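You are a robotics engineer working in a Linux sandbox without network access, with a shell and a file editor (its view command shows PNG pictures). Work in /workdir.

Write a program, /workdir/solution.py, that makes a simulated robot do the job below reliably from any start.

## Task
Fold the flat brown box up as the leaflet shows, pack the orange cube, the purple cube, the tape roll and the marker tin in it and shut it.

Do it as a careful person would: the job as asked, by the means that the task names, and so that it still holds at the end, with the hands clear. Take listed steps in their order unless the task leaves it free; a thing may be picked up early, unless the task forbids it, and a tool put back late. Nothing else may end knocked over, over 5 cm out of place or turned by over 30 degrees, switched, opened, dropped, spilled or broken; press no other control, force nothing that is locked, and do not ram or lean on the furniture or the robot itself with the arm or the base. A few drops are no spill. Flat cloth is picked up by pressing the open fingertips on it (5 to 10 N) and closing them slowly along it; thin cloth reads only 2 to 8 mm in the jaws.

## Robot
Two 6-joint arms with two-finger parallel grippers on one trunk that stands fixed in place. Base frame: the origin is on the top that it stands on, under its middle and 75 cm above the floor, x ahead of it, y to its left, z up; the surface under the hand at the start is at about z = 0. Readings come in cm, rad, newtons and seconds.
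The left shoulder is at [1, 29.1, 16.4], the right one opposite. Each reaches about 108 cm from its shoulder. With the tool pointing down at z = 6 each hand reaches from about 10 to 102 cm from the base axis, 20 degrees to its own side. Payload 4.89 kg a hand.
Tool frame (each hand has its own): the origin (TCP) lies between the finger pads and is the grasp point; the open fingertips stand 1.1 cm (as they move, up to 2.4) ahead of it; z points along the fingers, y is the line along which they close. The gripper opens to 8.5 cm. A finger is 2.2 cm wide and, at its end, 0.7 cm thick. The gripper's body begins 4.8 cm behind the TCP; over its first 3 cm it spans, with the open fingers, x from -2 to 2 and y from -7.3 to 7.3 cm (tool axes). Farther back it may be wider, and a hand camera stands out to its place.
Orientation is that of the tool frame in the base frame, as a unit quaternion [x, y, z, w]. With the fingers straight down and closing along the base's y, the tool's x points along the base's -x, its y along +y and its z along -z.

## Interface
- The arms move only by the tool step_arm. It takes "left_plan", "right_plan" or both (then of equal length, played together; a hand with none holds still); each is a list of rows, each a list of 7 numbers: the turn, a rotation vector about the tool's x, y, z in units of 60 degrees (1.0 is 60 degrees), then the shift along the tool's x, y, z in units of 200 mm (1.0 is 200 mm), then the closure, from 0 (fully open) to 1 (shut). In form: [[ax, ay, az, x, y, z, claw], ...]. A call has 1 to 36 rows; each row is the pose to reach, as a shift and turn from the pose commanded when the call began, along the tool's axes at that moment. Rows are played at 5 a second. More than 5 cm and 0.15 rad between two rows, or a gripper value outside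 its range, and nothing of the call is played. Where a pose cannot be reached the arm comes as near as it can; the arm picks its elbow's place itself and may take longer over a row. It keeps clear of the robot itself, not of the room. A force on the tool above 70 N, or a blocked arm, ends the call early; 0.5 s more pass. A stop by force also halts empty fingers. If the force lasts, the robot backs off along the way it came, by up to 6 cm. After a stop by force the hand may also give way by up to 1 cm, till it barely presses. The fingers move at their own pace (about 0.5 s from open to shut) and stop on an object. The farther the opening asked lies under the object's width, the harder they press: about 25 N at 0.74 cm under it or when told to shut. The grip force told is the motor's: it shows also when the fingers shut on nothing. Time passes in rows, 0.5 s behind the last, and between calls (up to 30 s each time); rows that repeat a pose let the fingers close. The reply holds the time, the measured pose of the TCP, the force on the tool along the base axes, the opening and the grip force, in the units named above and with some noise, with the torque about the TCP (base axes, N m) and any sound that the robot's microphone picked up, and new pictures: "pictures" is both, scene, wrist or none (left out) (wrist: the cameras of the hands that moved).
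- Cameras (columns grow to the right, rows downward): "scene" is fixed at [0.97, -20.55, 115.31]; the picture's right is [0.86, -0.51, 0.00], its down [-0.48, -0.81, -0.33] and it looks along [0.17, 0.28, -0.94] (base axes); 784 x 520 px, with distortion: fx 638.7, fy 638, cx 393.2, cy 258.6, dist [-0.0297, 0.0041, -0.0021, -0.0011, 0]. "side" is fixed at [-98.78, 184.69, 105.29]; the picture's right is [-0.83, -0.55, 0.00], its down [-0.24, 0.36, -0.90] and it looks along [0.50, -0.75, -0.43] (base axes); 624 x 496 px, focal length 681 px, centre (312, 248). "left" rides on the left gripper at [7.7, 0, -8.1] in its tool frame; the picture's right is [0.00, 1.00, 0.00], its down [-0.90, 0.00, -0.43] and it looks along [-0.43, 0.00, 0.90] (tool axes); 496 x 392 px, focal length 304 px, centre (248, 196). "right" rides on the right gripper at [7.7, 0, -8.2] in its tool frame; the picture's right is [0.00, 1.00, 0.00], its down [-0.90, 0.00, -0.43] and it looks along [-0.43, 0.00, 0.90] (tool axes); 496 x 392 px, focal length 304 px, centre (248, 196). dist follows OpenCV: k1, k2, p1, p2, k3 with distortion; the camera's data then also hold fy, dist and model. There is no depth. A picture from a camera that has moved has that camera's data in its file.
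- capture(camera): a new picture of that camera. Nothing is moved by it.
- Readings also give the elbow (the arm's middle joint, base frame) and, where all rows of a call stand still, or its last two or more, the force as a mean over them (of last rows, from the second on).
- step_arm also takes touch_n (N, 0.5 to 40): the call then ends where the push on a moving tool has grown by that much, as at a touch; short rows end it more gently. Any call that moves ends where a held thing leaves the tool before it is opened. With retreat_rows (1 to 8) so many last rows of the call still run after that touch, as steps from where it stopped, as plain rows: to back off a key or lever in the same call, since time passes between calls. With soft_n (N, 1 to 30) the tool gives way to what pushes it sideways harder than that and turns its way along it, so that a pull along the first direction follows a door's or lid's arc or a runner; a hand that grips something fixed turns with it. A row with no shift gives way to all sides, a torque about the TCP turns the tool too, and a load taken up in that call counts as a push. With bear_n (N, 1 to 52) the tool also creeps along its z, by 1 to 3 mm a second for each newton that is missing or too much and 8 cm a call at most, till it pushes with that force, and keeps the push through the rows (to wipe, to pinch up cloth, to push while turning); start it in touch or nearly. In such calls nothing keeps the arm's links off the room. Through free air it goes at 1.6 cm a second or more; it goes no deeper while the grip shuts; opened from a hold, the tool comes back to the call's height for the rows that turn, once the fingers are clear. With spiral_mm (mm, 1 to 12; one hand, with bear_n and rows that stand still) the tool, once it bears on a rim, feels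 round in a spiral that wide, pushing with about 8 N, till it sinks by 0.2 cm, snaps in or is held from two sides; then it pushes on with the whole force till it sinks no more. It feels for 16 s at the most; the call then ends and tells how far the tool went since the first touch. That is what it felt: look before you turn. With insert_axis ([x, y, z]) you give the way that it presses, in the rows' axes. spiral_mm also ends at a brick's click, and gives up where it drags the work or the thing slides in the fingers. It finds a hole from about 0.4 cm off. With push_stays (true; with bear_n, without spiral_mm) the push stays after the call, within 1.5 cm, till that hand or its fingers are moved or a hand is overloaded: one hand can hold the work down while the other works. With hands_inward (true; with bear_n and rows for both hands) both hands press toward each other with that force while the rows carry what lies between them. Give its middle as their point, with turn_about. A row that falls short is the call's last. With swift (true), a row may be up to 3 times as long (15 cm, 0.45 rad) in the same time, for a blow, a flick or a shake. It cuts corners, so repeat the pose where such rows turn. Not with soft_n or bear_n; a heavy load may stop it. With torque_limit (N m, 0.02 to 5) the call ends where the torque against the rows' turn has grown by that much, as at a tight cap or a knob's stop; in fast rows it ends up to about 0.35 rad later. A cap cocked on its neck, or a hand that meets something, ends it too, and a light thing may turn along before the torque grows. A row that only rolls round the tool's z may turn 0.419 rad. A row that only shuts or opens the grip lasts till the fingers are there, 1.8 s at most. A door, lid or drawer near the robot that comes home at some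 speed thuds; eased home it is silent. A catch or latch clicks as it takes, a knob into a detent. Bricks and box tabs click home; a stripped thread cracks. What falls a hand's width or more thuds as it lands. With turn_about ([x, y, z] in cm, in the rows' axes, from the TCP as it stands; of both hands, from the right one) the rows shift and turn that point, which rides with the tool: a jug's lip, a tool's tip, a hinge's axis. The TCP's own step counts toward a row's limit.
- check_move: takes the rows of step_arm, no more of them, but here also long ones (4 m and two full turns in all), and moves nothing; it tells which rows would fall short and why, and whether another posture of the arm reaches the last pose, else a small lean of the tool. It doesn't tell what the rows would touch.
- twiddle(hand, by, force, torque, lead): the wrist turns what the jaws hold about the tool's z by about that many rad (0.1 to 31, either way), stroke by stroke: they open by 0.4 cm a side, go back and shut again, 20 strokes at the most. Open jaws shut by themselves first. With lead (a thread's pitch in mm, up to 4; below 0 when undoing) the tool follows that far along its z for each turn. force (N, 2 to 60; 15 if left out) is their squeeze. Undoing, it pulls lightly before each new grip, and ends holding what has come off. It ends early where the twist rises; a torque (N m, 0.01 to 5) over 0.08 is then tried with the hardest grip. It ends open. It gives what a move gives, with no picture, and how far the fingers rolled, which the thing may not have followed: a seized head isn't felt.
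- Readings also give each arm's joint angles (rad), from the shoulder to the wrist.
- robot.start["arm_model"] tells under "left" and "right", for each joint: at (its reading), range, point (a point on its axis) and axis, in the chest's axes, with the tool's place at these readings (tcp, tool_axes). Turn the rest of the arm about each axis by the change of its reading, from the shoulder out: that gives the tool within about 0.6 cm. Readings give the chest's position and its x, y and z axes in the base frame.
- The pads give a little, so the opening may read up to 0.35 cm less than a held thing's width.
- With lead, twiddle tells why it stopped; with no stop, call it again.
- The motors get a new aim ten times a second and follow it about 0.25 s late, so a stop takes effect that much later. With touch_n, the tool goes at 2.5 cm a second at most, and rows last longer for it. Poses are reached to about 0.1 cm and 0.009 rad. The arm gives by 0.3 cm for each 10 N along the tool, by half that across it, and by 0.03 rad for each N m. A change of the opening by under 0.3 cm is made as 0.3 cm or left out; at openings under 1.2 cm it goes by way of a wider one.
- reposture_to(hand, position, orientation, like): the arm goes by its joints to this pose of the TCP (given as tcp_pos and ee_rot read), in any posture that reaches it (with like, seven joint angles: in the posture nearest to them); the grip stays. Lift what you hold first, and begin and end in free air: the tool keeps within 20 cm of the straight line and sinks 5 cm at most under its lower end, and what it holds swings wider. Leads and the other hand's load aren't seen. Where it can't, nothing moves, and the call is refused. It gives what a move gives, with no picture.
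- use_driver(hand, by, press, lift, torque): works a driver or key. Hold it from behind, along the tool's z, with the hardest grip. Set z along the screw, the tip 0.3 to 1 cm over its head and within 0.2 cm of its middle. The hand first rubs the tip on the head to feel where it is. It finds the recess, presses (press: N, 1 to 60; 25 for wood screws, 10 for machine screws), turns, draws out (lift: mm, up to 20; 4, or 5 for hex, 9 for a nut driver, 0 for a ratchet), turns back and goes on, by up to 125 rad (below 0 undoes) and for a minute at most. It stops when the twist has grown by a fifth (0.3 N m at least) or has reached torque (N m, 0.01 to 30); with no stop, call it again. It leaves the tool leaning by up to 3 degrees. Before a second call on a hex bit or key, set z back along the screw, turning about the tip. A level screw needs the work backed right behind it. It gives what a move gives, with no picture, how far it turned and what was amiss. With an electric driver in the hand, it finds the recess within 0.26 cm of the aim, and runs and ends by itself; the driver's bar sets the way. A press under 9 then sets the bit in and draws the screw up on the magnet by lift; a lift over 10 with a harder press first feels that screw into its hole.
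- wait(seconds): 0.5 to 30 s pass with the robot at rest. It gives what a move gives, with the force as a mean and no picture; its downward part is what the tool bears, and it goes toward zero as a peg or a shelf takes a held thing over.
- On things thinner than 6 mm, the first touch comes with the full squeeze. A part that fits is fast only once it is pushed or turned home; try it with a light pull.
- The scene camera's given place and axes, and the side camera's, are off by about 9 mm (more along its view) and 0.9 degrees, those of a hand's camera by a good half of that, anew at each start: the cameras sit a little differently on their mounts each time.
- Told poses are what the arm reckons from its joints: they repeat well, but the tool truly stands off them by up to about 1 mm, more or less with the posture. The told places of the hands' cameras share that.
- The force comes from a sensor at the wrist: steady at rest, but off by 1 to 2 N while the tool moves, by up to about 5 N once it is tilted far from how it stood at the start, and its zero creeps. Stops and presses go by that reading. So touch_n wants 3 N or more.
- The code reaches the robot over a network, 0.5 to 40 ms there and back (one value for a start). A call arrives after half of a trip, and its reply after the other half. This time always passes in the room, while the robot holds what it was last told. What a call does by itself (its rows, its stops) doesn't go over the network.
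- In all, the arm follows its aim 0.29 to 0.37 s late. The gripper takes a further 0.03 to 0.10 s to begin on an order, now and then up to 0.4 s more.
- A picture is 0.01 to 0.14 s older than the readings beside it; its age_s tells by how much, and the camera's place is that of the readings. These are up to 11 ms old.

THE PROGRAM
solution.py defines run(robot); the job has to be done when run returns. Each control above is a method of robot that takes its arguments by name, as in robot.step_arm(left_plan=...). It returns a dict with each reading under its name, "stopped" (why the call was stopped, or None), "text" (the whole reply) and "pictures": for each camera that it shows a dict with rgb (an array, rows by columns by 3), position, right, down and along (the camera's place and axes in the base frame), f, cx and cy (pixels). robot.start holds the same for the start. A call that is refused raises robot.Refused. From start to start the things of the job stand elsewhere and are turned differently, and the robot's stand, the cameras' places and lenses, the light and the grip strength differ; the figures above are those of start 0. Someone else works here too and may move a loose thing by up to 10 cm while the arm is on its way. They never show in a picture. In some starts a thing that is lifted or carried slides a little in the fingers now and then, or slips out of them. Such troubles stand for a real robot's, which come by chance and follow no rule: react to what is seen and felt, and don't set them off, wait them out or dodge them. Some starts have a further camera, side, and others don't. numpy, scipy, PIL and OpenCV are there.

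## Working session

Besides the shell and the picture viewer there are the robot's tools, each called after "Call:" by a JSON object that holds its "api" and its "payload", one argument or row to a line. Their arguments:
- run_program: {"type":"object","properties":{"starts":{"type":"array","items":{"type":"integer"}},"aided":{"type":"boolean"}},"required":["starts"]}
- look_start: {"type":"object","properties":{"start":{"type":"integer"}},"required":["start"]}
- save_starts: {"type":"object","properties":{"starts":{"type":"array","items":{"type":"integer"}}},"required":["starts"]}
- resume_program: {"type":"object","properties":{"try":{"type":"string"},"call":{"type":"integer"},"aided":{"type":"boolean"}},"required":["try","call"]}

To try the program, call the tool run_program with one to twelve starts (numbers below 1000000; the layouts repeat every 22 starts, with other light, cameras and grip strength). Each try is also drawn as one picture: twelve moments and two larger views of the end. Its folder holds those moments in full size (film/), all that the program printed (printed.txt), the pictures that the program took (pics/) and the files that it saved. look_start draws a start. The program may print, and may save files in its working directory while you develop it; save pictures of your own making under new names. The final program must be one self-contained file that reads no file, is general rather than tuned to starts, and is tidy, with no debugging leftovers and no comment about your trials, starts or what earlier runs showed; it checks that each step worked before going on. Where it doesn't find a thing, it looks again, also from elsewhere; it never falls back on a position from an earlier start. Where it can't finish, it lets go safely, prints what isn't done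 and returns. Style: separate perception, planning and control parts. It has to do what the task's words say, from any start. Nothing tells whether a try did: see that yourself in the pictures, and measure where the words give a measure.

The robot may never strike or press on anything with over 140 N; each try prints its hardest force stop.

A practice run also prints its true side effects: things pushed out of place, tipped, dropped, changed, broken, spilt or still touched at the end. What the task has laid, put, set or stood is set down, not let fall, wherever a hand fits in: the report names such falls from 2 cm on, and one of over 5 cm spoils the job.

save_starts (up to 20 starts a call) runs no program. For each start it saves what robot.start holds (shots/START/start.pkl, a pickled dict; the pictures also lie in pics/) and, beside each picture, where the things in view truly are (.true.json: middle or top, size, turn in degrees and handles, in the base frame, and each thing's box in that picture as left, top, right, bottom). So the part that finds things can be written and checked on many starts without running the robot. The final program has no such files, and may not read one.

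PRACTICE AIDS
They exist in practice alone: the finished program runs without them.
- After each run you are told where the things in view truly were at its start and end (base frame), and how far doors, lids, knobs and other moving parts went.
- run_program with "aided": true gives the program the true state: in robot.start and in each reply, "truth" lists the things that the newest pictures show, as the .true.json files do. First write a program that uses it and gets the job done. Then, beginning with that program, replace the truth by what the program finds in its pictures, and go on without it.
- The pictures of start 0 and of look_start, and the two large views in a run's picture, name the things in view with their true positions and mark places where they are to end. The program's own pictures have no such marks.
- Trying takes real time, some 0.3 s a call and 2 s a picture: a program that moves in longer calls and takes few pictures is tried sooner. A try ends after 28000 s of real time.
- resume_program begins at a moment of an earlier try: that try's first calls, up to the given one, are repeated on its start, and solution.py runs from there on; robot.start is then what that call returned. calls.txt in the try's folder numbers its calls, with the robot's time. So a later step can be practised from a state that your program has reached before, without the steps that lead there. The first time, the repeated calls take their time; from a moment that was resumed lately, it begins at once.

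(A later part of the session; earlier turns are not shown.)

Call:
{"api": "resume_program", "payload": {
  "try": "086_start8",
  "call": 462,
  "aided": true
}}

```text
start 8: the program ran to its end; ended at 1187 s after 54 calls; force stops 0; side effects: parcel lid is still touched; picture: runs/105_start8/film.png
truly, at the start (base frame, cm): flat brown box middle [10.9, 21.5, 0.2], turned -23.0 degrees; orange cube middle [1.5, -16.3, 2.1], turned 23.0 degrees; flat brown box inside top [11.0, 21.6, 0.3], turned -23.0 degrees; purple cube middle [10.6, -13.7, 2.1], turned 11.0 degrees; marker tin middle [13.5, -23.8, 1.9], turned 16.0 degrees; test lamp switch middle [41.7, -41.1, 3.0], turned to 7.0 degrees (shut -7.0, open 7.0); violet test lamp middle [43.6, -38.6, 4.2], turned 142.0 degrees; tracker power switch middle [44.5, -55.0, 5.1], turned to -7.0 degrees (shut -7.0, open 7.0); flat box leaflet middle [47.3, 18.7, 13.3], turned -84.0 degrees; log key middle [44.5, -60.0, 4.8], slid to -0.0 (shut 0.0, open 0.5); blue marker box middle [66.5, -47.0, 3.4], turned -102.0 degrees; mailer box lid middle [74.0, 5.3, 7.5], turned to -0.0 degrees (shut 0.0, open 125.0); large mailer box middle [77.2, 5.2, 4.1], turned -91.0 degrees
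truly, at the end (base frame, cm): flat brown box middle [28.8, -11.9, 0.2], turned 14.0 degrees; purple cube middle [33.4, -14.7, 2.0], turned 58.0 degrees; flat brown box right lid wing middle [37.5, -9.2, 7.1], turned to 87.5 degrees (shut 90.0, open 0.0); flat brown box lid flap middle [30.6, -19.0, 10.4], turned to 103.2 degrees (shut 90.0, open 0.0); flat brown box wall top middle [31.1, -21.2, 5.2], turned to 89.7 degrees (shut 90.0, open 0.0); flat brown box right front ear middle [37.4, -19.7, 2.7], turned to 89.6 degrees (shut 90.0, open 0.0); flat brown box lid middle [28.4, -10.3, 8.8], turned to 72.2 degrees (shut 90.0, open 0.0); flat brown box right side middle [38.0, -9.6, 2.7], turned to 89.5 degrees (shut 90.0, open 0.0); flat brown box front wall middle [31.2, -21.5, 2.7], turned to 89.4 degrees (shut 90.0, open 0.0); flat brown box inner wall middle [31.0, -20.8, 2.7], turned to 89.5 degrees (shut 90.0, open 0.0); violet test lamp middle [43.6, -38.6, 4.2], turned 142.0 degrees; flat brown box left lid wing middle [19.9, -13.4, 7.1], turned to 87.5 degrees (shut 90.0, open 0.0); test lamp switch middle [41.7, -41.1, 3.0], turned to 7.0 degrees (shut -7.0, open 7.0); flat brown box back wall middle [26.4, -2.0, 2.7], turned to 85.0 degrees (shut 90.0, open 0.0); flat brown box left side middle [19.7, -14.1, 2.7], turned to 89.5 degrees (shut 90.0, open 0.0); goods tray middle [7.6, -20.3, 0.7], turned 16.0 degrees
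truly, parts that move: test lamp switch turns from -7 (shut) to 7 (open) degrees: 7 at the start, 7 to 7 on the way, 7 at the end; tracker power switch turns from -7 (shut) to 7 (open) degrees: -7 at the start, -7 to -7 on the way, -7 at the end; log key slides from 0 (shut) to 5 (open) mm: -0 at the start, -0 to -0 on the way, -0 at the end; mailer box lid turns from 0 (shut) to 125 (open) degrees: -0 at the start, -0 to -0 on the way, -0 at the end; flat brown box wall top turns from 90 (shut) to 0 (open) degrees: 90.1 at the start, 89.7 to 90.1 on the way, 89.7 at the end; flat brown box front wall turns from 90 (shut) to 0 (open) degrees: 89.4 at the start, 89.4 to 90.5 on the way, 89.4 at the end; flat brown box inner wall turns from 90 (shut) to 0 (open) degrees: 89.1 at the start, 89.1 to 89.5 on the way, 89.5 at the end; flat brown box lid flap turns from 90 (shut) to 0 (open) degrees: 104.2 at the start, 103.2 to 104.2 on the way, 103.2 at the end
done
real 146.19999194145203
```

```bash
cd /workdir && cat runs/105_start8/debug.txt; cat /tmp/feasA.txt | rev | cut -c1-70 | rev
```

```text
   view left 0.78 0
   fit 1.0 0.92 132.5 {'back': 24, 'lid': 31}
     = find_box True call 465 log 0 ([28.8, -11.8], 15)
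      T find_box LBE=84.0 Lside=89.2 RBE=84.2 Rside=89.3 Rwing=87.3 err=(0.0, -0.1, 0, 0) flap=104.2 front=89.4 inner=89.1 rim=90.1
plan shut left 1.1 0.5 off 6.0 z [-0.3 -0.3 -0.9] t 1098
   confirm 0.87 0.89 112.5 0.07 0.1
      T confirm_box Lwing=87.1 err=(-0.1, -0.1, -1, 0) lid=29.8
   press [-9.2 -0.7 37.6] [-1.9  2.1 35.9] [-0.01 -0.02  0.  ]
   pin [ 1.9 -9.6  5.3] [ 0.   0.4 -0.9] [-1.9  2.1 35.9]
   push [ 8.2 14.8  1.6] F [-0.3  0.4  0.7] w 4.64 call 474
      T push back=38.8 err=(-0.1, -0.1, -1, 0) lid=43.6
   push [ 8.2 13.   3. ] F [0.2 1.2 0.1] w 4.64 call 476
      T push LBE=87.7 RBE=87.7 back=64.4 err=(-0.1, -0.1, -1, 0) lid=38.8
   push [ 8.2 11.7  3.3] F [-0.9  1.9  0.9] w 4.64 call 478
      T push back=81.0 err=(-0.2, -0.1, -1, 0)
   push [ 8.2 11.1  3.3] F [-0.9  2.2  1.1] w 4.64 call 480
      T push LBE=89.8 RBE=89.8 back=90.3 err=(-0.2, -0.1, -1, 0)
   push [ 8.2 14.5  1.9] F [-0.4 -2.   0.8] w 4.64 call 483
      T push LBE=86.0 RBE=86.1 back=46.1 err=(-0.2, -0.1, -1, 0)
   push [ 8.1 14.4  4.4] F [-0.5 -1.1 -0.3] w 4.64 call 485
      T push back=50.3 err=(-0.2, -0.1, -1, 0) lid=34.7
   push [ 8.2 11.5  7.2] F [-0.1 -0.6 -0.5] w 4.64 call 487
      T push RBE=88.1 RFE=89.6 back=69.0 err=(-0.2, -0.1, -1, 0) lid=45.2
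   push [ 8.1 10.5  7.4] F [-0.8 -0.1  0.4] w 4.64 call 489
      T push back=72.3 err=(-0.2, -0.1, -1, 0) lid=50.6
   push [8.1 8.2 8.2] F [ 1.1 -0.4 -0.5] w 4.64 call 491
      T push Rwing=102.2 err=(-0.2, -0.1, -1, 0)
   push [8.2 5.3 8.5] F [ 2.7  0.3 -0.3] w 4.6 call 493
      T push RBE=89.7 Rwing=105.9 back=90.1 err=(-0.2, -0.1, -1, 1) lid=45.7
   push [8.2 4.3 8.5] F [3.  5.3 0.6] w 4.72 call 495
      T push err=(-0.0, -0.0, -1, 2) lid=54.0
STOP stopped in row 4 (left hand): the held thing left the tool; the commanded pose is now the measured one [ 0.59  0.25  2.01  2.28  1.2  -1.55] [-0.1  -0.24  2.56  2.17  1.16 -1.95]
   push [8.2 5.9 7.6] F [-0.4 -1.5  0.9] w 4.56 call 498
      T push Rwing=87.3 back=84.2 err=(-0.1, -0.1, -1, 0) lid=66.7
   push [8.2 4.8 7.2] F [-0.5 -0.7  1.2] w 4.56 call 503
      T push back=86.7 err=(-0.0, -0.0, 0, 0) lid=70.7
   push [ 8.2 -3.6  7.2] F [-0.  -0.5  0.9] w 4.56 call 505
      T push back=90.3 err=(-0.0, 0.1, 0, 0) lid=79.9
   push [ 8.2 -5.2  4.9] F [ 0.2 -0.9  1.9] w 4.56 call 507
      T push err=(-0.0, 0.1, 0, 0) lid=90.3
   shut [ 8.2 -5.2  4.5] F [-1.4 -1.7  2.2] w 4.6 call 510
      T shut err=(-0.0, 0.1, 0, 0)
watch 1187 [ 8.18 -5.24 11.42] [-0.4 -1.6  0.1] None {'Llid wing': 87.5, 'RBE': 89.2, 'Rlid wing': 87.5, 'back wall': 85.0, 'lid': 72.2}
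real 146.19999194145203
bash: rev: command not found
bash: rev: command not found
```

```bash
cd /workdir; cat /tmp/feasA.txt; ps aux | grep -c feas3; cat dev/feas3.py; cat dev/mk.sh
```

```text
1 11 45s >(14,17,0) Rside:r3.0 >(17,17,20) Lside:l2.7 RFE:r3.0 >(19,15,5) RBE:l3.0 >(18,19,25) LFE:r3.0 >(11,15,55) LBE:l3.0 inner:r3.0 roll:r2.9 >(21,11,70) flap:l3.0 >(6,15,75) LID-Rwing:l1.0 tow(17,8,30) Rwing:l2.3 tow(22,22,100) Lwing:l2.2 orange:r2.4 purple:r2.5 >(13,16,-65) tape r:l2.3 marker:l2.0 >(20,5,5) shut:l1.5
3 8 66s Rside:l2.7 >(13,18,75) Lside:r2.3 LFE:r3.0 RFE:r2.8 LBE:l1.3 >(14,12,100) RBE:l3.0 >(12,19,95) inner:r3.0 >(15,16,80) roll:l3.0 flap:l3.0 >(6,15,75) LID-Rwing:l1.0 tow(18,8,45) Rwing:l2.3 tow(28,19,85) Lwing:l2.2 orange:r2.2 purple:r2.2 tape r:r2.3 marker:r2.4 >(17,-10,-5) shut:l1.5
4 18 75s Rside:r2.2 >(14,19,20) Lside:l1.7 RFE:r2.3 >(17,22,30) LFE:r2.3 >(11,14,-15) RBE:l2.8 >(11,17,65) LBE:l3.0 inner:r3.0 >(16,14,75) roll:l3.0 flap:l3.0 >(6,15,75) LID-Rwing:l1.0 tow(23,20,100) Lwing:l2.0 tow(15,9,30) Rwing:l2.1 orange:r2.5 purple:l1.9 tape r:r2.3 marker:r2.0 >(12,17,-100) >(12,17,-100) >(12,17,-100) >(12,17,-100) >(12,17,-100) >(12,17,-100) >(12,17,-100) >(12,17,-100) >(12,17,-100) >(12,17,-100) FAILED the box does not come to a place with room to work
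7 9 41s >(11,-14,-5) Rside:l3.0 >(19,16,75) Lside:r2.7 RFE:l3.0 LFE:r2.4 >(17,6,100) RBE:l2.6 >(11,14,55) LBE:l3.0 >(12,16,65) inner:r3.0 roll:l2.4 flap:l1.7 >(14,-7,-30) LID-Rwing:l2.3 tow(19,5,35) Rwing:l2.2 tow(28,15,70) Lwing:l1.8 orange:r2.3 purple:r2.2 tape r:r2.4 marker:r2.4 >(16,9,-40) shut:l1.5
2
import sys; sys.path.insert(0,'/workdir/dev')
from pp import *
import json,glob,time,io,contextlib
np.set_printoptions(precision=2,suppress=True,linewidth=200)
def short(n): return n.replace('right ','R').replace('left ','L').replace('front ear','FE').replace('back ear','BE')
def truth(st):
    sc=Scene()
    for f in sorted(glob.glob(f'/workdir/shots/{st}/pics/*.true.json')):
        t=json.load(open(f))
        for t in (t if isinstance(t,list) else t['things']):
            n=t['name']
            if n=='flat brown box': sc.box=planar(*t['centre'][:2],t['yaw'])
            elif n=='flat box leaflet': sc.leaflet=planar(*t['centre'][:2],t['yaw']+90)@pose([-LEAFLET_DEPTH/2,0,0])
            elif n in GOODS: sc.goods[n]=shifted(planar(*t['centre'][:2],t['yaw']),.4*Z)
            elif n=='goods tray': sc.tray=planar(*t['centre'][:2],t['yaw'])
    if st==8: sc.goods['tape roll']=shifted(planar(4.4,-26.4,16),.4*Z)
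    if sc.tray is None: sc.tray=planar(*np.mean([T[:2,3] for T in sc.goods.values()],0),yaw_of(sc.goods['tape roll']))
    B=sc.box[1,3]<0; dx=5*(sc.box[1,3]>0 and st not in (8,15)); dy=45*(not B)
    blocks=((planar(48.1+dx,10.1+dy,0),np.array([5.5,5.5,8])),(planar(28.3+dx,43.3+dy,-4),np.array([13,10,3.])),(planar(43.6+dx,-83.6+dy,142),np.array([5.5,8,9.])),(planar(77+dx,-39.8+dy,0),np.array([16,20,9.])))
    sc.clutter=Clutter(blocks_distance(GROUND,blocks)<0,9.0)
    return sc
def load(st):
    if st<100: return truth(st)
    rng=np.random.default_rng(st); B=st%4==3; pool=[3,7,11,17] if B else [k for k in range(20) if k not in (3,7,11,17)]
    while True:
        sc,a,b=(truth(int(k)) for k in rng.choice(pool,3)); j=lambda s:planar(*rng.normal(0,[s,s,3*s]))
        sc.box=sc.box@j(1.5); sc.leaflet=a.leaflet@j(1.5); J=b.tray@j(1.5)@np.linalg.inv(b.tray); sc.tray=J@b.tray; sc.goods={n:J@T for n,T in b.goods.items()}
        rim=apply(sc.tray,ring(TRAY_SIZE/2,.5,40,True)); lf=apply(sc.leaflet,LEAFLET_SOLID)
        if sc.furniture_distance(apply(sc.box,box_points(sc.angles))).min()>2 and leaflet_distance(rim,sc.leaflet).min()>2 and sc.clutter.distance(rim).min()>0 and sc.clutter.distance(lf).min()>0 and rod_distance(rim,footprints(8)).min()>-1 and sc.box[0,3]>7 and lf[:,0].min()>27: return sc
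class FakeArms:
    reply={'time_s':0}
class Dry(Bench):
    moves=0
    def note(s,tag): s.moves+=1; s.out.append(f'{tag}({s.scene.box[0,3]:.0f},{s.scene.box[1,3]:.0f},{yaw_of(s.scene.box):.0f})')
    def slide(s,way):
        hand,keys,count,claw=plan_slide(s.scene,way)
        if hand is None: raise Failed('no slide')
        s.scene.box=way[count-1]; s.note('>' if count==len(way) else '>part')
    def tow(s,way,*a): s.scene.box=way[-1]; s.note('tow')
    def inspect(s,*a): pass
def dry(st,LATE=None):
    sc=load(st); A=sc.angles; D=Dry(FakeArms,sc,None); D.out=[]; t0=time.time()
    def go(f,*a):
        with contextlib.redirect_stdout(io.StringIO()): p=D.make_room(f,*a)
        D.out.append(f'{short(p.stroke.name)[:6]}:{p.hand[0]}{p.room:.1f}'+('!!' if p.room<.8 else '')); return p
    try:
        if LATE: A.update(dict.fromkeys(SIDES+EARS,84),front=90,inner=90,rim=90,flap=62); sc.box=planar(*LATE)
        while (t:=[n for n in ('right side','left side') if A[n]<70]): A[go(lambda:[flap_stroke(n,A) for n in t]).stroke.name]=84
        while (t:=[n for n in PANELS if 'ear' in n and A[n]<70]): A[go(lambda:[ear_stroke(n,A) for n in t]).stroke.name]=84
        if not LATE:
          go(lambda:[flap_stroke('inner',A)]); A.update(front=47,inner=23)
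          go(lambda:[roll_stroke('roll',A)]); A.update(front=90,inner=90,rim=90)
          go(lambda:[flap_stroke('flap',A)]); A['flap']=62
        for _ in range(3):
            if not (t:=[n for n in WINGS if A[n]<70]): break
            p=go(lambda:[lid_stroke(n,A) for n in t]); D.out[-1]='LID-'+D.out[-1]; A.update(HELD); H=(p.hand,p.work[-1])
            try:
                while (t:=[n for n in WINGS if A[n]<70]): A[go(lambda:[wing_stroke(n,A,*H) for n in t],H).stroke.name]=86
            except Failed: D.out.append('REGRIP')
            A.update(LET_GO)
        while sc.goods:
            n=next(n for n in GOODS if n in sc.goods); p=go(lambda:[pack_stroke(sc,n)]); del sc.goods[n]; sc.packed[n]=pose([*apply(p.work[1],[0,0,1.5])[:2],CARD])
        go(lambda:[shut_stroke('shut',A)])
    except Failed as e: D.out.append('FAILED '+str(e))
    print(st,D.moves,f'{time.time()-t0:.0f}s',' '.join(D.out),flush=True)
if __name__=='__main__':
    for st in map(int,sys.argv[1:]): dry(st)
#!/bin/bash
cd /workdir; cat src/*.py > dev/pp.py; cat src/*.py dev/dbg.py ${1:+dev/$1.py} > solution.py; python3 -m py_compile solution.py
```

```bash
cd /workdir; cat src/00_head.py src/10_geometry.py src/20_perception.py
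```

```text
"""Fold the flat box as its leaflet shows, pack the four goods in it and shut it.

Parts: geometry, models, perception, planning, control, and the job's steps.
Lengths are in cm, forces in N, joint angles in rad and all other angles in degrees.
"""
import re
from collections import namedtuple
from contextlib import suppress
from dataclasses import dataclass, field, replace
from functools import lru_cache
from itertools import product

import cv2
import numpy as np
from scipy import ndimage, optimize, sparse
from scipy.sparse.csgraph import dijkstra
from scipy.spatial.transform import Rotation


# ======================================================================================
# Geometry
# ======================================================================================
X, Y, Z = np.eye(3)
HANDS = ("left", "right")


class Failed(Exception):
    """A step of the job did not work."""


class FellShort(Failed):
    """The robot did not take a hand all the way to a pose."""


def other(hand):
    return HANDS[hand == "left"]


def unit(v):
    v = np.asarray(v, float)
    return v / np.linalg.norm(v, axis=-1, keepdims=True)


def wrap(deg, period=360.0):
    return (deg + period / 2) % period - period / 2


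def heading(deg):
    return np.array([np.cos(np.radians(deg)), np.sin(np.radians(deg)), 0.0])


def turn(axis, deg):
    """Rotation matrix about a unit axis."""
    k = np.array([[0, -axis[2], axis[1]], [axis[2], 0, -axis[0]], [-axis[1], axis[0], 0]], float)
    a = np.radians(deg)
    return np.eye(3) + np.sin(a) * k + (1 - np.cos(a)) * k @ k


def pose(p=(0, 0, 0), R=np.eye(3)):
    T = np.eye(4)
    T[:3, :3], T[:3, 3] = R, p
    return T


def planar(x, y, yaw):
    return pose((x, y, 0), turn(Z, yaw))


def yaw_of(T):
    return np.degrees(np.arctan2(T[1, 0], T[0, 0]))


def hinge(point, axis, deg):
    R = turn(axis, deg)
    return pose(point - R @ point, R)


def apply(T, points):
    return np.asarray(points, float) @ T[:3, :3].T + T[:3, 3]


def apply_all(Ts, points):
    """The points under each of several transforms."""
    return points @ np.swapaxes(Ts[..., :3, :3], -1, -2) + Ts[..., None, :3, 3]


def shifted(T, by):
    T = np.array(T)
    T[..., :3, 3] += by
    return T


def blend(A, B, share):
    """The pose that lies this share of the way from A to B."""
    spin = Rotation.from_matrix(A[:3, :3].T @ B[:3, :3]).as_rotvec()
    return pose(A[:3, 3] + share * (B - A)[:3, 3], A[:3, :3] @ Rotation.from_rotvec(share * spin).as_matrix())


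def gap(A, B):
    """Distance (cm) and angle (rad) between two poses."""
    cos = (np.trace(A[:3, :3].T @ B[:3, :3]) - 1) / 2
    return np.linalg.norm((A - B)[:3, 3]), np.arccos(np.clip(cos, -1, 1))


def upright(facing, lean=0.0, toward=0.0):
    """Fingers down, the hand camera on the side `facing`, the wrist leaning to the side `toward`."""
    return turn(heading(toward + 90), lean) @ turn(Z, facing) @ np.diag([1.0, -1.0, -1.0])


# ======================================================================================
# Models: the arms
# ======================================================================================
MIRROR = {"left": -1.0, "right": 1.0}
SHOULDER = {"left": np.array([6.0, 42.0, 16.4]), "right": np.array([6.0, -42.0, 16.4])}
UPPER_ARM, FOREARM, WRIST_LINK, TOOL_LENGTH = 42.5, 39.2, 10.0, 24.2
SHOULDER_OUT, ELBOW_IN, WRIST_OUT = 13.8, 13.1, 12.7
JOINT_LOW = np.array([-2.9, -1.6, 0.3, -1.1, 0.35, -3.03])
JOINT_HIGH = np.array([2.9, 1.9, 2.76, 4.7, 2.8, 3.03])
FULL_OPENING = 8.5


def opening(claw):
    return FULL_OPENING * (1 - claw)


def claw_for(width):
    return float(np.clip(1 - width / FULL_OPENING, 0, 1))


def tip_ahead(claw):
    """How far the fingertips stand ahead of the TCP."""
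    return np.interp(claw, [0, 0.25, 0.5, 0.75, 1], [1.1, 1.7, 2.12, 2.33, 2.36])


def at_tip(point, R, claw=1.0, finger=0):
    """The TCP pose that puts the end of one finger (+1, -1), or the middle of both (0), at a point."""
    offset = [0, finger * (opening(claw) / 2 + 0.35), tip_ahead(claw)]
    return pose(np.asarray(point, float) - R @ offset, R)


def joints_for(hand, poses):
    """Joint angles for TCP poses (elbow up, wrist not flipped); NaN where there are none."""
    s, side_step = MIRROR[hand], SHOULDER_OUT - ELBOW_IN + WRIST_OUT
    x, t = poses[..., :3, 0], poses[..., :3, 2]
    r = poses[..., :3, 3] - TOOL_LENGTH * t - SHOULDER[hand]
    dot = lambda a, b: (a * b).sum(-1)
    with np.errstate(invalid="ignore"):
        phi = np.arctan2(r[..., 1], r[..., 0]) - s * np.arcsin(side_step / np.hypot(r[..., 0], r[..., 1]))
        phi = (phi + np.pi) % (2 * np.pi) - np.pi
        u = np.stack([np.cos(phi), np.sin(phi), 0 * phi], -1)
        psi = np.arctan2(-dot(t, u), -t[..., 2])
        d = u * np.cos(psi)[..., None] - Z * np.sin(psi)[..., None]
        out, up = dot(r, u) - WRIST_LINK * np.cos(psi), r[..., 2] + WRIST_LINK * np.sin(psi)
        elbow = np.arccos((out ** 2 + up ** 2 - UPPER_ARM ** 2 - FOREARM ** 2) / (2 * UPPER_ARM * FOREARM))
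        lift = np.arctan2(out, up) - np.arctan2(FOREARM * np.sin(elbow), UPPER_ARM + FOREARM * np.cos(elbow))
        bend = np.arccos(s * (t[..., 1] * u[..., 0] - t[..., 0] * u[..., 1]))
        roll = s * np.arctan2(dot(np.cross(-d, x), t), dot(-d, x))
    return np.stack([s * phi, lift, elbow, lift + elbow - psi, bend, roll], -1)


def arm_frame(hand, q):
    """The vectors that the arm's links run along: shoulder point, up, the joints' common axis, upper
    arm, forearm, wrist link, and the tool's x, y and z."""
    s = MIRROR[hand]
    sin, cos = (lambda a: np.sin(a)[..., None]), (lambda a: np.cos(a)[..., None])
    phi, fore, psi = s * q[..., 0], q[..., 1] + q[..., 2], q[..., 1] + q[..., 2] - q[..., 3]
    u, a = X * cos(phi) + Y * sin(phi), s * (Y * cos(phi) - X * sin(phi))
    d = u * cos(psi) - Z * sin(psi)
    t = a * cos(q[..., 4]) - (u * sin(psi) + Z * cos(psi)) * sin(q[..., 4])
    x = -d * cos(q[..., 5]) - s * np.cross(t, d) * sin(q[..., 5])
    return np.stack([SHOULDER[hand] + 0 * u, Z + 0 * u, a, u * sin(q[..., 1]) + Z * cos(q[..., 1]),
                     u * sin(fore) + Z * cos(fore), d, x, np.cross(t, x), t], -2)


TCP_MIX = np.array([1, 0, SHOULDER_OUT - ELBOW_IN + WRIST_OUT, UPPER_ARM, FOREARM, WRIST_LINK, 0, 0, TOOL_LENGTH])


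def tcp_for(hand, q):
    frame = arm_frame(hand, q)
    T = np.zeros(q.shape[:-1] + (4, 4))
    T[..., :3, :3], T[..., :3, 3], T[..., 3, 3] = np.swapaxes(frame[..., 6:, :], -1, -2), TCP_MIX @ frame, 1
    return T


@lru_cache(None)
def ball_model(claw):
    """The arm as balls: their middles as mixes of arm_frame's vectors, their radii and their parts."""
    inner, wrist = SHOULDER_OUT - ELBOW_IN, TCP_MIX[2]
    balls = [("base", 7.0, 1, z, 0, 0, 0, 0, 0, 0, 0) for z in (-11, -5, 1)]
    balls += [("shoulder", 6.0, 1, 0, a, 0, 0, 0, 0, 0, 0) for a in (7, 11.5, 15.8)]
    balls += [("upper", 5.0, 1, 0, SHOULDER_OUT, h, 0, 0, 0, 0, 0) for h in np.linspace(6, 38, 8)]
    balls += [("elbow", 5.7, 1, 0, a, UPPER_ARM, 0, 0, 0, 0, 0) for a in (2.5, 8.5, 14.5)]
    balls += [("fore", 4.0, 1, 0, inner, UPPER_ARM, h, 0, 0, 0, 0) for h in np.linspace(5, 35, 8)]
    balls += [("wrist", 4.1, 1, 0, inner + a, UPPER_ARM, FOREARM, 0, 0, 0, 0) for a in (-2, 2, 6, 10)]
    balls += [("wrist", 4.1, 1, 0, wrist, UPPER_ARM, FOREARM, d, 0, 0, 0) for d in (-1, 3, 7, 11)]
    balls += [("wrist", 4.1, 1, 0, wrist, UPPER_ARM, FOREARM, WRIST_LINK, 0, 0, t) for t in (-2, 4)]
    half, tip, knuckle = opening(claw) / 2, tip_ahead(claw), 6.0 - claw
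    hand = [("hand", 3.9, 0, 0, z) for z in (-16.5, -13.3, -10.3)]
    hand += [("hand", 1.9, 8.2, 0, -9.2), ("hand", 1.0, 5.5, 0, -10.5), ("hand", 1.9, -3.7, 0, -9.2),
             ("hand", 2.0, 0, 0, -6.6)]
    for s in (1, -1):
        hand += [("hand", 1.8, 0, s * knuckle, -6.6), ("hand", 2.0, 0, s * 2.8, -6.6),
                 ("hand", 1.6, 0, s * (half + 1.8 + knuckle) / 2, (tip - 11.8) / 2),
                 ("link", 1.6, 0, s * (half + 1.6), tip - 5.2),
                 ("pad", 1.1, 0, s * (half + 0.5), tip - 2.9), ("pad", 1.0, 0, s * (half + 0.4), tip - 1.0)]
    balls += [(part, r, *TCP_MIX[:6], x, y, TOOL_LENGTH + z) for part, r, x, y, z in hand]
    return np.array([b[2:] for b in balls], float), np.array([b[1] for b in balls]), np.array([b[0] for b in balls])


RADII, PARTS = ball_model(0.0)[1:]
HEAVY = np.isin(PARTS, ("base", "shoulder", "upper"))
GRIPPER = np.isin(PARTS, ("hand", "link", "pad"))
GUARD = RADII + 2.0 * HEAVY + 0.5 * np.isin(PARTS, ("upper", "wrist"))  # what the robot keeps from its own links
BULK = RADII + 2.7 * HEAVY  # what other things have to keep from them


def balls_of(hand, q, claw):
    return ball_model(round(float(claw), 2))[0] @ arm_frame(hand, q)


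def gripper_balls(poses, claw):
    return apply_all(poses, ball_model(round(float(claw), 2))[0][GRIPPER, 6:] - TOOL_LENGTH * Z)


def ball_gaps(A, ra, B, rb):
    """The least gap between two sets of balls; leading axes broadcast."""
    A, B = A.astype(np.float32), B.astype(np.float32)
    gaps = A @ np.swapaxes(-2 * B, -1, -2)
    gaps += (A * A).sum(-1)[..., :, None]
    gaps += (B * B).sum(-1)[..., None, :] + 0.01
    np.sqrt(gaps, out=gaps)
    gaps -= (ra[:, None] + rb).astype(np.float32)
    return gaps.min((-1, -2))


POST = [((-0.5, 0, 0), (-0.5, 0, 1), 5.4), ((-9, 0, 9), (2.5, 0, 9), 3.0), ((0, 0, 10), (-24, 0, 100), 2.6)]
FEET = {hand: SHOULDER[hand] + np.outer([-11, -5, 1], Z) for hand in HANDS}
TABLE_REAR = -5.0  # the table reaches at least as far back as the post's foot


def footprints(foot_radius):
    """The post's foot, its bracket and the arms' feet, as rods."""
    return [POST[0], ((-9, 0, 0.5), (2.5, 0, 0.5), 3.0)] + [(foot[0] - 9 * Z, foot[2], foot_radius) for foot in FEET.values()]


def rod_distance(points, rods):
    """Distance to the nearest of some round rods (two ends and a radius each)."""
    distances = []
    for a, b, radius in rods:
        offset, axis = points - np.array(a), np.subtract(b, a)
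        offset = offset - np.clip(offset @ axis / (axis @ axis), 0, 1)[..., None] * axis
        distances.append(np.sqrt(np.einsum("...i,...i", offset, offset)) - radius)
    return np.min(distances, axis=0)


# ======================================================================================
# Models: the box, in its own frame (x to its right, y toward the lid, z up from the table)
# ======================================================================================
CARD = 0.3


def mirrored(half):
    return list(half) + [(-x, y) for x, y in reversed(half)]


def box_panels():
    """Each panel's parent, a point on its crease, the crease's axis and its outline when flat."""
    panels = {
        "floor": (None, (0, 0), X, mirrored([(9.4, -9.9), (9.4, 9.9)])),
        "front": ("floor", (0, -9.9), -X, mirrored([(9.4, -14.9), (9.4, -9.9)])),
        "rim": ("front", (0, -14.9), -X, mirrored([(9.05, -15.55), (9.05, -14.9)])),
        "inner": ("rim", (0, -15.55), -X, mirrored([(8.8, -20.35), (9.05, -15.55)])),
        "back": ("floor", (0, 9.9), X, mirrored([(9.25, 9.9), (9.25, 15.0)])),
        "lid": ("back", (0, 15.0), X, mirrored([(8.85, 15.0), (8.85, 33.7)])),
        "flap": ("lid", (0, 33.7), X, mirrored([(8.4, 33.7), (7.35, 37.75)])),
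    }
    for s, name in ((1, "right"), (-1, "left")):
        flip = lambda points, sy=1: [(s * x, sy * y) for x, y in points]
        ear = [(9.65, 9.55), (14.25, 9.55), (14.25, 13.6), (13.3, 15.4), (9.65, 15.4)]
        wing = [(8.85, 15.3), (10.05, 15.8), (11.05, 16.8), (12.05, 18.3), (12.9, 20.0), (12.9, 31.1), (8.85, 32.8)]
        panels[name + " side"] = ("floor", (9.4 * s, 0), -s * Y, flip([(9.4, -9.7), (14.4, -9.7), (14.4, 9.7), (9.4, 9.7)]))
        panels[name + " front ear"] = (name + " side", (0, -9.55), -X, flip(ear, -1))
        panels[name + " back ear"] = (name + " side", (0, 9.55), X, flip(ear))
        panels[name + " wing"] = ("lid", (8.85 * s, 0), -s * Y, flip(wing))
    return {name: Panel(parent, np.array([*point, CARD / 2]), axis, np.array(outline))
            for name, (parent, point, axis, outline) in panels.items()}


Panel = namedtuple("Panel", "parent point axis outline")
PANELS = box_panels()
SIDES, EARS, WINGS = ([name for name in PANELS if name.endswith(kind)] for kind in ("side", "ear", "wing"))


def panel_frame(name, angles):
    """The transform from the flat blank to where this panel is with the creases at these angles."""
    panel = PANELS[name]
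    if panel.parent is None:
        return np.eye(4)
    return panel_frame(panel.parent, angles) @ hinge(panel.point, panel.axis, angles.get(name, 0.0))


def raised_blocks(angles):
    """The panels that are off the table, as blocks: (pose of the middle, half sizes)."""
    blocks = {}
    for name, panel in PANELS.items():
        low, high, frame = panel.outline.min(0), panel.outline.max(0), panel_frame(name, angles)
        if not np.allclose(frame, np.eye(4), atol=0.1):
            blocks[name] = frame @ pose([*(low + high) / 2, CARD / 2]), np.array([*(high - low) / 2, CARD / 2])
    return blocks


def edge_points(outline, spacing, z):
    """Points along a closed outline."""
    corners = np.column_stack([outline, np.full(len(outline), z)])
    return np.concatenate([np.linspace(a, b, int(np.linalg.norm(b - a) / spacing) + 1, endpoint=False)
                           for a, b in zip(corners, np.roll(corners, -1, 0))])


def box_points(angles):
    return np.concatenate([apply(panel_frame(name, angles), edge_points(panel.outline, 1.2, CARD / 2))
                           for name, panel in PANELS.items()])


def block_distance(points, block):
    T, half = block
    over = np.abs((points - T[..., None, :3, 3]) @ T[..., :3, :3]) - half
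    outside = np.maximum(over, 0)
    return np.sqrt(np.einsum("...i,...i", outside, outside)) + np.minimum(over.max(-1), 0)


def blocks_distance(points, blocks):
    distance = np.full(points.shape[:-1], 99.0)
    for block in blocks:
        distance = np.minimum(distance, block_distance(points, block))
    return distance


# The leaflet's stand, in its own frame: x from the middle of its foot away from the reader.
LEAFLET_WIDTH, LEAFLET_DEPTH, LEAFLET_HEIGHT = 42.0, 19.3, 26.5
LEAFLET_UP, LEAFLET_FACE = turn(Y, 30) @ Z, turn(Y, 30) @ -X
LEAFLET_SOLID = np.concatenate([edge_points(np.array([(x0, -22.5), (x0, 22.5), (x1, 22.5), (x1, -22.5)]), 4.0, z)
                                for z, x0, x1 in ((0, -1.0, 20.3), (27.5, 14.5, 20.3))])
TRAY_SIZE, TRAY_RIM = np.array([21.0, 24.0]), 1.3
GOODS_LEVEL = 0.35  # the height of the tray's floor and of the box's

# A good's frame has its origin under its middle. `period` is the turn after which it looks the same.
Good = namedtuple("Good", "width height radius period")
GOODS = {"orange cube": Good(3.4, 3.4, 2.3, 90), "purple cube": Good(3.4, 3.4, 2.3, 90),
         "tape roll": Good(5.0, 1.9, 2.6, 30), "marker tin": Good(4.9, 2.9, 2.5, 30)}


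def leaflet_distance(points, leaflet):
    local = (points - leaflet[:3, 3]) @ leaflet[:3, :3]
< truncated lines 354-422 >
... def local(self, points):
        return (points - self.pose[:3, 3]) @ self.pose[:3, :3]

    def pixels(self, local):
        return local[..., :2] * (self.f / np.maximum(local[..., 2:], 0.5)) + self.centre

    def read(self, image, pixels):
        """The image's values at some pixels; zero beyond its border."""
        padded, at = np.pad(image, 1), np.clip(pixels + 1.5, 0, np.add(image.shape[::-1], 1)).astype(int)
        return padded[at[..., 1], at[..., 0]]

    def shadow(self, solids):
        """The mask that some convex solids cover, each given by points on its edges."""
        mask = np.zeros(self.hidden.shape, np.uint8)
        for points in map(self.local, solids):
            points = points[points[:, 2] > 2]
            if len(points) > 2:
                cv2.fillConvexPoly(mask, cv2.convexHull((4 * self.pixels(points)).round().astype(np.int32)), 1, shift=2)
        return mask > 0

    def evidence(self, mask, unknown=False):
        """+1 where the mask holds, -1 where it does not, and 0 where that cannot be seen."""
        return (2 * mask.astype(np.float32) - 1) * ~(self.hidden | unknown)


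# ======================================================================================
# Perception: finding things by their colours
# ======================================================================================
# A pattern is a set of points on and around a thing, each with a sign: whether its colour shows there.
# A perfect match counts 1; `least` is what a match must count.
Pattern = namedtuple("Pattern", "points signs colour least")


def ring(radii, z, count, square=False):
    """Points on an ellipse or a rectangle."""
    around = np.array([heading(deg)[:2] for deg in np.linspace(0, 360, count, endpoint=False)])
    around = np.clip(around * 1.5, -1, 1) if square else around
    return np.column_stack([around * radii, np.full(count, z)])


def pattern(on, off, colour, least, share=0.5):
    """`share` is the weight of the points on the thing."""
    on, off = np.concatenate(on), np.concatenate(off)
    signs = np.repeat([share / len(on), (share - 1) / len(off)], [len(on), len(off)])
    return Pattern(np.concatenate([on, off]), signs, colour, least)


def leaflet_pattern():
    """The leaflet's four pictures in full brown."""
    board = np.array([-Y, LEAFLET_UP, LEAFLET_FACE])
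    prints = [(-9.8, 4.7, 5.2, 3.3), (10.5, 4.5, 3.8, 3.7), (-15.1, 21.6, 4.0, 1.5), (15.6, 14.3, 4.0, 2.1)]
    rings = lambda wider: [(ring(np.add(half, wider), 0, 12) + [u, v, 0]) @ board for u, v, *half in prints]
    return pattern(rings(-1.0), rings(1.2), lambda sight: sight.warmth > 0.3, 0.5)


def cube_pattern(colour):
    return pattern([ring(1.55, 3.4, 24, True)], [ring(1.0, 3.4, 16, True), ring(2.2, 3.4, 8, True)], colour, 0.5)


def plain_and_pale(sight):
    """Where a sight shows an even, pale surface. Fine print is overlooked."""
    light = cv2.morphologyEx(sight.light, cv2.MORPH_CLOSE, np.ones((7, 7), np.uint8))
    edges = np.hypot(*np.gradient(light)) + 0.5 * np.hypot(*np.gradient(sight.warmth)) > 0.037
    return ~grown(edges, 1) & (sight.light > -0.7) & (np.abs(sight.warmth) < 0.2)


PATTERNS = {
    "leaflet": leaflet_pattern(),
    "tray": pattern([ring(TRAY_SIZE / 2 - 1.2, 0.8, 36, True)], [ring(TRAY_SIZE / 2 + 1.5, 0.8, 36, True)],
                    lambda sight: (sight.warmth < -0.12) & (sight.light < -0.4), 0.6),
    "orange cube": cube_pattern(lambda sight: sight.warmth - 2 * sight.greenness > 0.75),
    "purple cube": cube_pattern(lambda sight: (sight.greenness < -0.17) & (sight.warmth < 0.1)),
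    "tape roll": pattern([ring(2.1, 1.9, 16), ring(1.8, 1.9, 16)], [ring(1.1, 1.9, 16), ring(3.0, 1.9, 16)],
                         lambda sight: sight.warmth < -0.6, 0.48, 0.68),
    "marker tin": pattern([ring(2.1, 2.9, 16), ring(1.4, 2.9, 16)], [ring(2.9, 2.9, 16), ring(3.4, 2.9, 16)],
                          lambda sight: (sight.light > -1.4) & (np.abs(sight.warmth) < 0.17), 0.74),
    "marker tin on the table": pattern([ring(1.8, 2.9, 16), ring(1.0, 2.9, 16)], [ring(2.45, 2.9, 24)], plain_and_pale, 0.73),
}


def lattice_scores(sights, images, points, signs, frame, axes):
    """How well signed points agree with the sights' evidence in each pose of a lattice (x, y, yaw) about a frame."""
    offsets = np.stack(np.meshgrid(axes[0], axes[1], [0], indexing="ij"), -1).reshape(-1, 1, 3)
    scores = np.zeros((len(offsets), len(axes[2])))
    for (sight, image), (k, yaw) in product(zip(sights, images), enumerate(axes[2])):
        turned = sight.local(apply(frame, points @ turn(Z, yaw).T)).astype(np.float32)
        scores[:, k] += sight.read(image, sight.pixels(turned + (offsets @ sight.pose[:3, :3]).astype(np.float32))) @ signs
    return scores.reshape([len(axis) for axis in axes])


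def best_poses(sights, images, points, signs, frame, spans, steps, count=1):
    """The poses at the highest peaks of those scores."""
    axes = [step * np.arange(-(span // step), span // step + 1) for span, step in zip(spans, steps)]
    scores = lattice_scores(sights, images, points, signs, frame, axes)
    peaks = np.argwhere(scores == ndimage.maximum_filter(scores, 5))
    peaks = peaks[np.argsort(-scores[tuple(peaks.T)], kind="stable")[:count]]
    return [shifted(frame, [axes[0][i], axes[1][j], 0]) @ planar(0, 0, axes[2][k]) for i, j, k in peaks]


def find_pattern(sights, name, frame, spans, steps):
    """The pose of a thing near a frame, judged by the sights that show that place; None if it is not there."""
    points, signs, colour, least = PATTERNS[name]
    images, best = [sight.evidence(colour(sight)) for sight in sights], (None, least)
    soft = lambda cm: [cv2.GaussianBlur(image, (0, 0), cm * sight.f / sight.pose[2, 3]) for sight, image in zip(sights, images)]
    for rough in best_poses(sights, soft(steps[0] / 4), points, signs, frame, spans, steps, 3):
        fine = best_poses(sights, soft(steps[0] / 4), points, signs, rough, np.minimum(spans, steps), np.divide(steps, 5))[0]
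        values = np.array([sight.read(image, sight.pixels(sight.local(apply(fine, points)))) for sight, image in zip(sights, images)])
        seen = np.abs(values) @ np.abs(signs)
        match = (values @ signs)[seen > 0.6].sum() / max(seen[seen > 0.6].sum(), 0.8)
        best = max(best, (fine, match), key=lambda entry: entry[1])
    print('   pattern', name, round(best[1], 2))
    return best[0]


# ======================================================================================
# Perception: the box, by its outline against the table
# ======================================================================================
SLABS = {name: np.concatenate([edge_points(panel.outline, 3.0, z) for z in (0, CARD)]) for name, panel in PANELS.items()}
Outline = namedtuple("Outline", "sight evidence distance")
Fit = namedtuple("Fit", "box angles mounts agreement length overlap")


def lineage(name):
    return [name] + lineage(PANELS[name].parent) if name else []


def card_outline(sight, leaflet):
    """Where a sight shows card, and each pixel's signed distance from the card's edge."""
    card = grown(grown(sight.warmth > 0.17, 1), -1)
    unknown = sight.hidden | (sight.shadow([apply(leaflet, LEAFLET_SOLID)]) if leaflet is not None else False)
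    card = card[tuple(ndimage.distance_transform_edt(unknown, return_distances=False, return_indices=True))]
    depth = lambda mask: np.clip(cv2.distanceTransform(mask.astype(np.uint8), cv2.DIST_L2, 5) - 0.5, 0, 300)
    return Outline(sight, sight.evidence(card, unknown), cv2.GaussianBlur(depth(~card) - depth(card), (0, 0), 1.0))


def rim_misfits(outline, slabs):
    """Points on the model's outline in a sight: their places, their panels' numbers, the normals of the planes
    that graze them from the camera, how far they lie outside the card that is seen, and a pixel's size there."""
    sight, edges = outline.sight, [np.zeros((0, 7))]
    for number, corners in enumerate(map(sight.local, slabs)):
        corners = corners[corners[:, 2] > 2]
        if len(corners) > 2:
            hull = corners[cv2.convexHull(sight.pixels(corners).astype(np.float32), returnPoints=False)[:, 0]]
            edges.append(np.column_stack([hull, np.roll(hull, -1, 0) - hull, np.full(len(hull), number)]))
    starts, sides, panels = np.split(np.concatenate(edges), [3, 6], 1)
    planes, counts = np.cross(sides, starts), (np.linalg.norm(sides, axis=1) / 0.5).round().astype(int)
    planes /= np.linalg.norm(planes[:, :2], axis=1, keepdims=True) + 1e-9
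    edge = np.repeat(np.arange(len(starts)), counts)
    points = starts[edge] + sides[edge] * ((np.arange(len(edge)) - (np.cumsum(counts) - counts)[edge] + 0.5) / counts[edge])[:, None]
    kept = np.ones(len(edge), bool)
    for probes, depth in ((points, 0.03), (points + 0.5 * planes[edge] * [1, 1, 0], 0.0)):
        kept &= sight.read(outline.evidence, sight.pixels(probes)) != 0
        kept &= (np.maximum.reduceat(probes @ planes.T, np.unique(panels, return_index=True)[1], 1) > -depth).all(1)
    points, edge, scale = points[kept], edge[kept], points[kept, 2] / sight.f
    misfits = ndimage.map_coordinates(outline.distance, sight.pixels(points).T[::-1], order=1, mode="nearest") * scale
    return apply(sight.pose, points), panels[edge, 0].astype(int), planes[edge] @ sight.pose[:3, :3].T, misfits, scale


def fit_box(outlines, box, angles, spreads, sway=10.0, loose_mounts=False):
    """Fits the box's outline to what is seen. Its pose may change by about `sway`, the creases in `spreads` by
    about so many degrees, and the hand cameras' mounts if they are loose. The card's edge may seem a little off."""
    names, told = list(spreads), [outline.sight.pose for outline in outlines]
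    carried = np.array([[name in lineage(panel) for name in names] for panel in PANELS], float)
    priors = np.array([sway, sway, 3 * sway, 0.7, *spreads.values()] + [0.5 if loose_mounts else 1e-6] * 12)
    x, rad = np.zeros(len(priors)), np.pi / 180
    for reach in (3.0, 3.0, 2.0, 1.5, 1.0, 0.7, 0.5, 0.4, 0.3, 0.25, 0.2, 0.2, 0.2):
        placed = shifted(box, [*x[:2], 0]) @ planar(0, 0, x[2])
        bent = {**angles, **{name: angles[name] + change for name, change in zip(names, x[4:])}}
        mounts = {hand: pose(m[:3], Rotation.from_rotvec(rad * m[3:]).as_matrix()) for hand, m in zip(HANDS, x[-12:].reshape(2, 6))}
        frames = {name: placed @ panel_frame(name, bent) for name in PANELS}
        slabs, rows, misfits = [apply(frames[name], SLABS[name]) for name in PANELS], [], []
        for outline, start in zip(outlines, told):
            eye = outline.sight.pose = start @ mounts[outline.sight.hand]
            points, panels, normals, misfit, scale = rim_misfits(outline, slabs)
            about = lambda point: rad * np.cross(points - point, normals)
            creases = [about(apply(frames[name], PANELS[name].point)) @ frames[name][:3, :3] @ PANELS[name].axis for name in names]
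            camera = -np.column_stack([normals @ eye[:3, :3], about(eye[:3, 3]) @ eye[:3, :3]])
            rows.append(np.column_stack([normals[:, :2], about(placed[:3, 3])[:, 2], scale,
                                         np.reshape(creases, (len(names), len(points))).T * carried[panels],
                                         *(camera * (outline.sight.hand == hand) for hand in HANDS)]))
            misfits.append(misfit + scale * x[3])
        rows, misfits = np.concatenate(rows), np.concatenate(misfits)
        weighted = rows.T / (1 + (misfits / reach) ** 2) ** 2 / max(0.3, reach) ** 2
        x -= np.linalg.solve(weighted @ rows + np.diag(priors ** -2), weighted @ misfits + x / priors ** 2)
    overlap = sum(outline.evidence[outline.sight.shadow(slabs)].sum() for outline in outlines)
    for outline, start in zip(outlines, told):
        outline.sight.pose = start
    card = sum((outline.evidence > 0).sum() for outline in outlines)
    return Fit(placed, bent, mounts, (np.abs(misfits) < 0.35).sum() / max(len(misfits), 1), len(misfits) / 2, overlap / max(card, 1))


def box_candidates(outlines, angles, frame, spans, count):
    """Poses near a frame in which the box would cover much of the card that is seen."""
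    points = np.concatenate([apply(panel_frame(name, angles), edge_points(middle + share * (panel.outline - middle), 5.0, CARD))
                             for name, panel in PANELS.items() for middle in [panel.outline.mean(0)]
                             for share in ((0.85, 0.4) if name in ("floor", "lid") else (0.6,))])
    return best_poses([outline.sight for outline in outlines], [outline.evidence for outline in outlines],
                      points, np.ones(len(points)), frame, spans, (2, 2, 8), count)


# ======================================================================================
# Perception: whatever else stands on the table
# ======================================================================================
class Clutter:
    """A map of the table's taken cells. What stands on them counts as `height` tall."""
    XS, YS = np.arange(-20.0, 100), np.arange(-110.0, 110)

    def __init__(self, taken, height):
        self.height, self.distances = height, np.minimum(ndimage.distance_transform_edt(~taken), 99.0) - 0.5

    def cleared(self, middle, radius):
        """The map with the cells round a place left free."""
        return Clutter((self.distances < 0) & (np.linalg.norm(GROUND - middle, axis=-1) > radius), self.height)

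    def distance(self, points):
        cells = np.moveaxis(points[..., :2] - [self.XS[0], self.YS[0]], -1, 0).reshape(2, -1)
        aside = ndimage.map_coordinates(self.distances, cells, order=1, mode="nearest").reshape(points.shape[:-1])
        above = points[..., 2] - self.height
        return np.where(above > 0, np.hypot(np.maximum(aside, 0), above), aside)


GROUND = np.stack(np.meshgrid(Clutter.XS, Clutter.YS, [0.0], indexing="ij"), -1)[:, :, 0]


def find_clutter(sights, known):
    """Maps the places that sharp edges enclose in most sights of them. `known` are solids that explain theirs."""
    taken, seen = np.zeros((2, *GROUND.shape[:2]))
    for sight in sights:
        light = cv2.GaussianBlur(np.maximum(sight.light, -1.5), (0, 0), 1.2)
        unknown = sight.hidden | grown(sight.shadow(known), 9)
        tape = grown((sight.warmth < -0.6) & (sight.light > -1.2), 7)
        things = ((np.hypot(*np.gradient(light)) > 0.035) | (light < -1.3)) & ~unknown & ~tape
        things = ndimage.binary_fill_holes(grown(things, 5))
        local = sight.local(GROUND)
        weight = sight.read(~unknown, sight.pixels(local)) * (sight.pose[2, 3] / np.linalg.norm(local, axis=-1)) ** 4
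        taken, seen = taken + weight * sight.read(things, sight.pixels(local)), seen + weight
    clear_of_robot = (GROUND[..., 0] > TABLE_REAR + 3) & (rod_distance(GROUND, footprints(9.0)) > 4.5)
    return Clutter((taken > 0.6 * seen) & (seen > 0.05) & clear_of_robot, 9.0)
```

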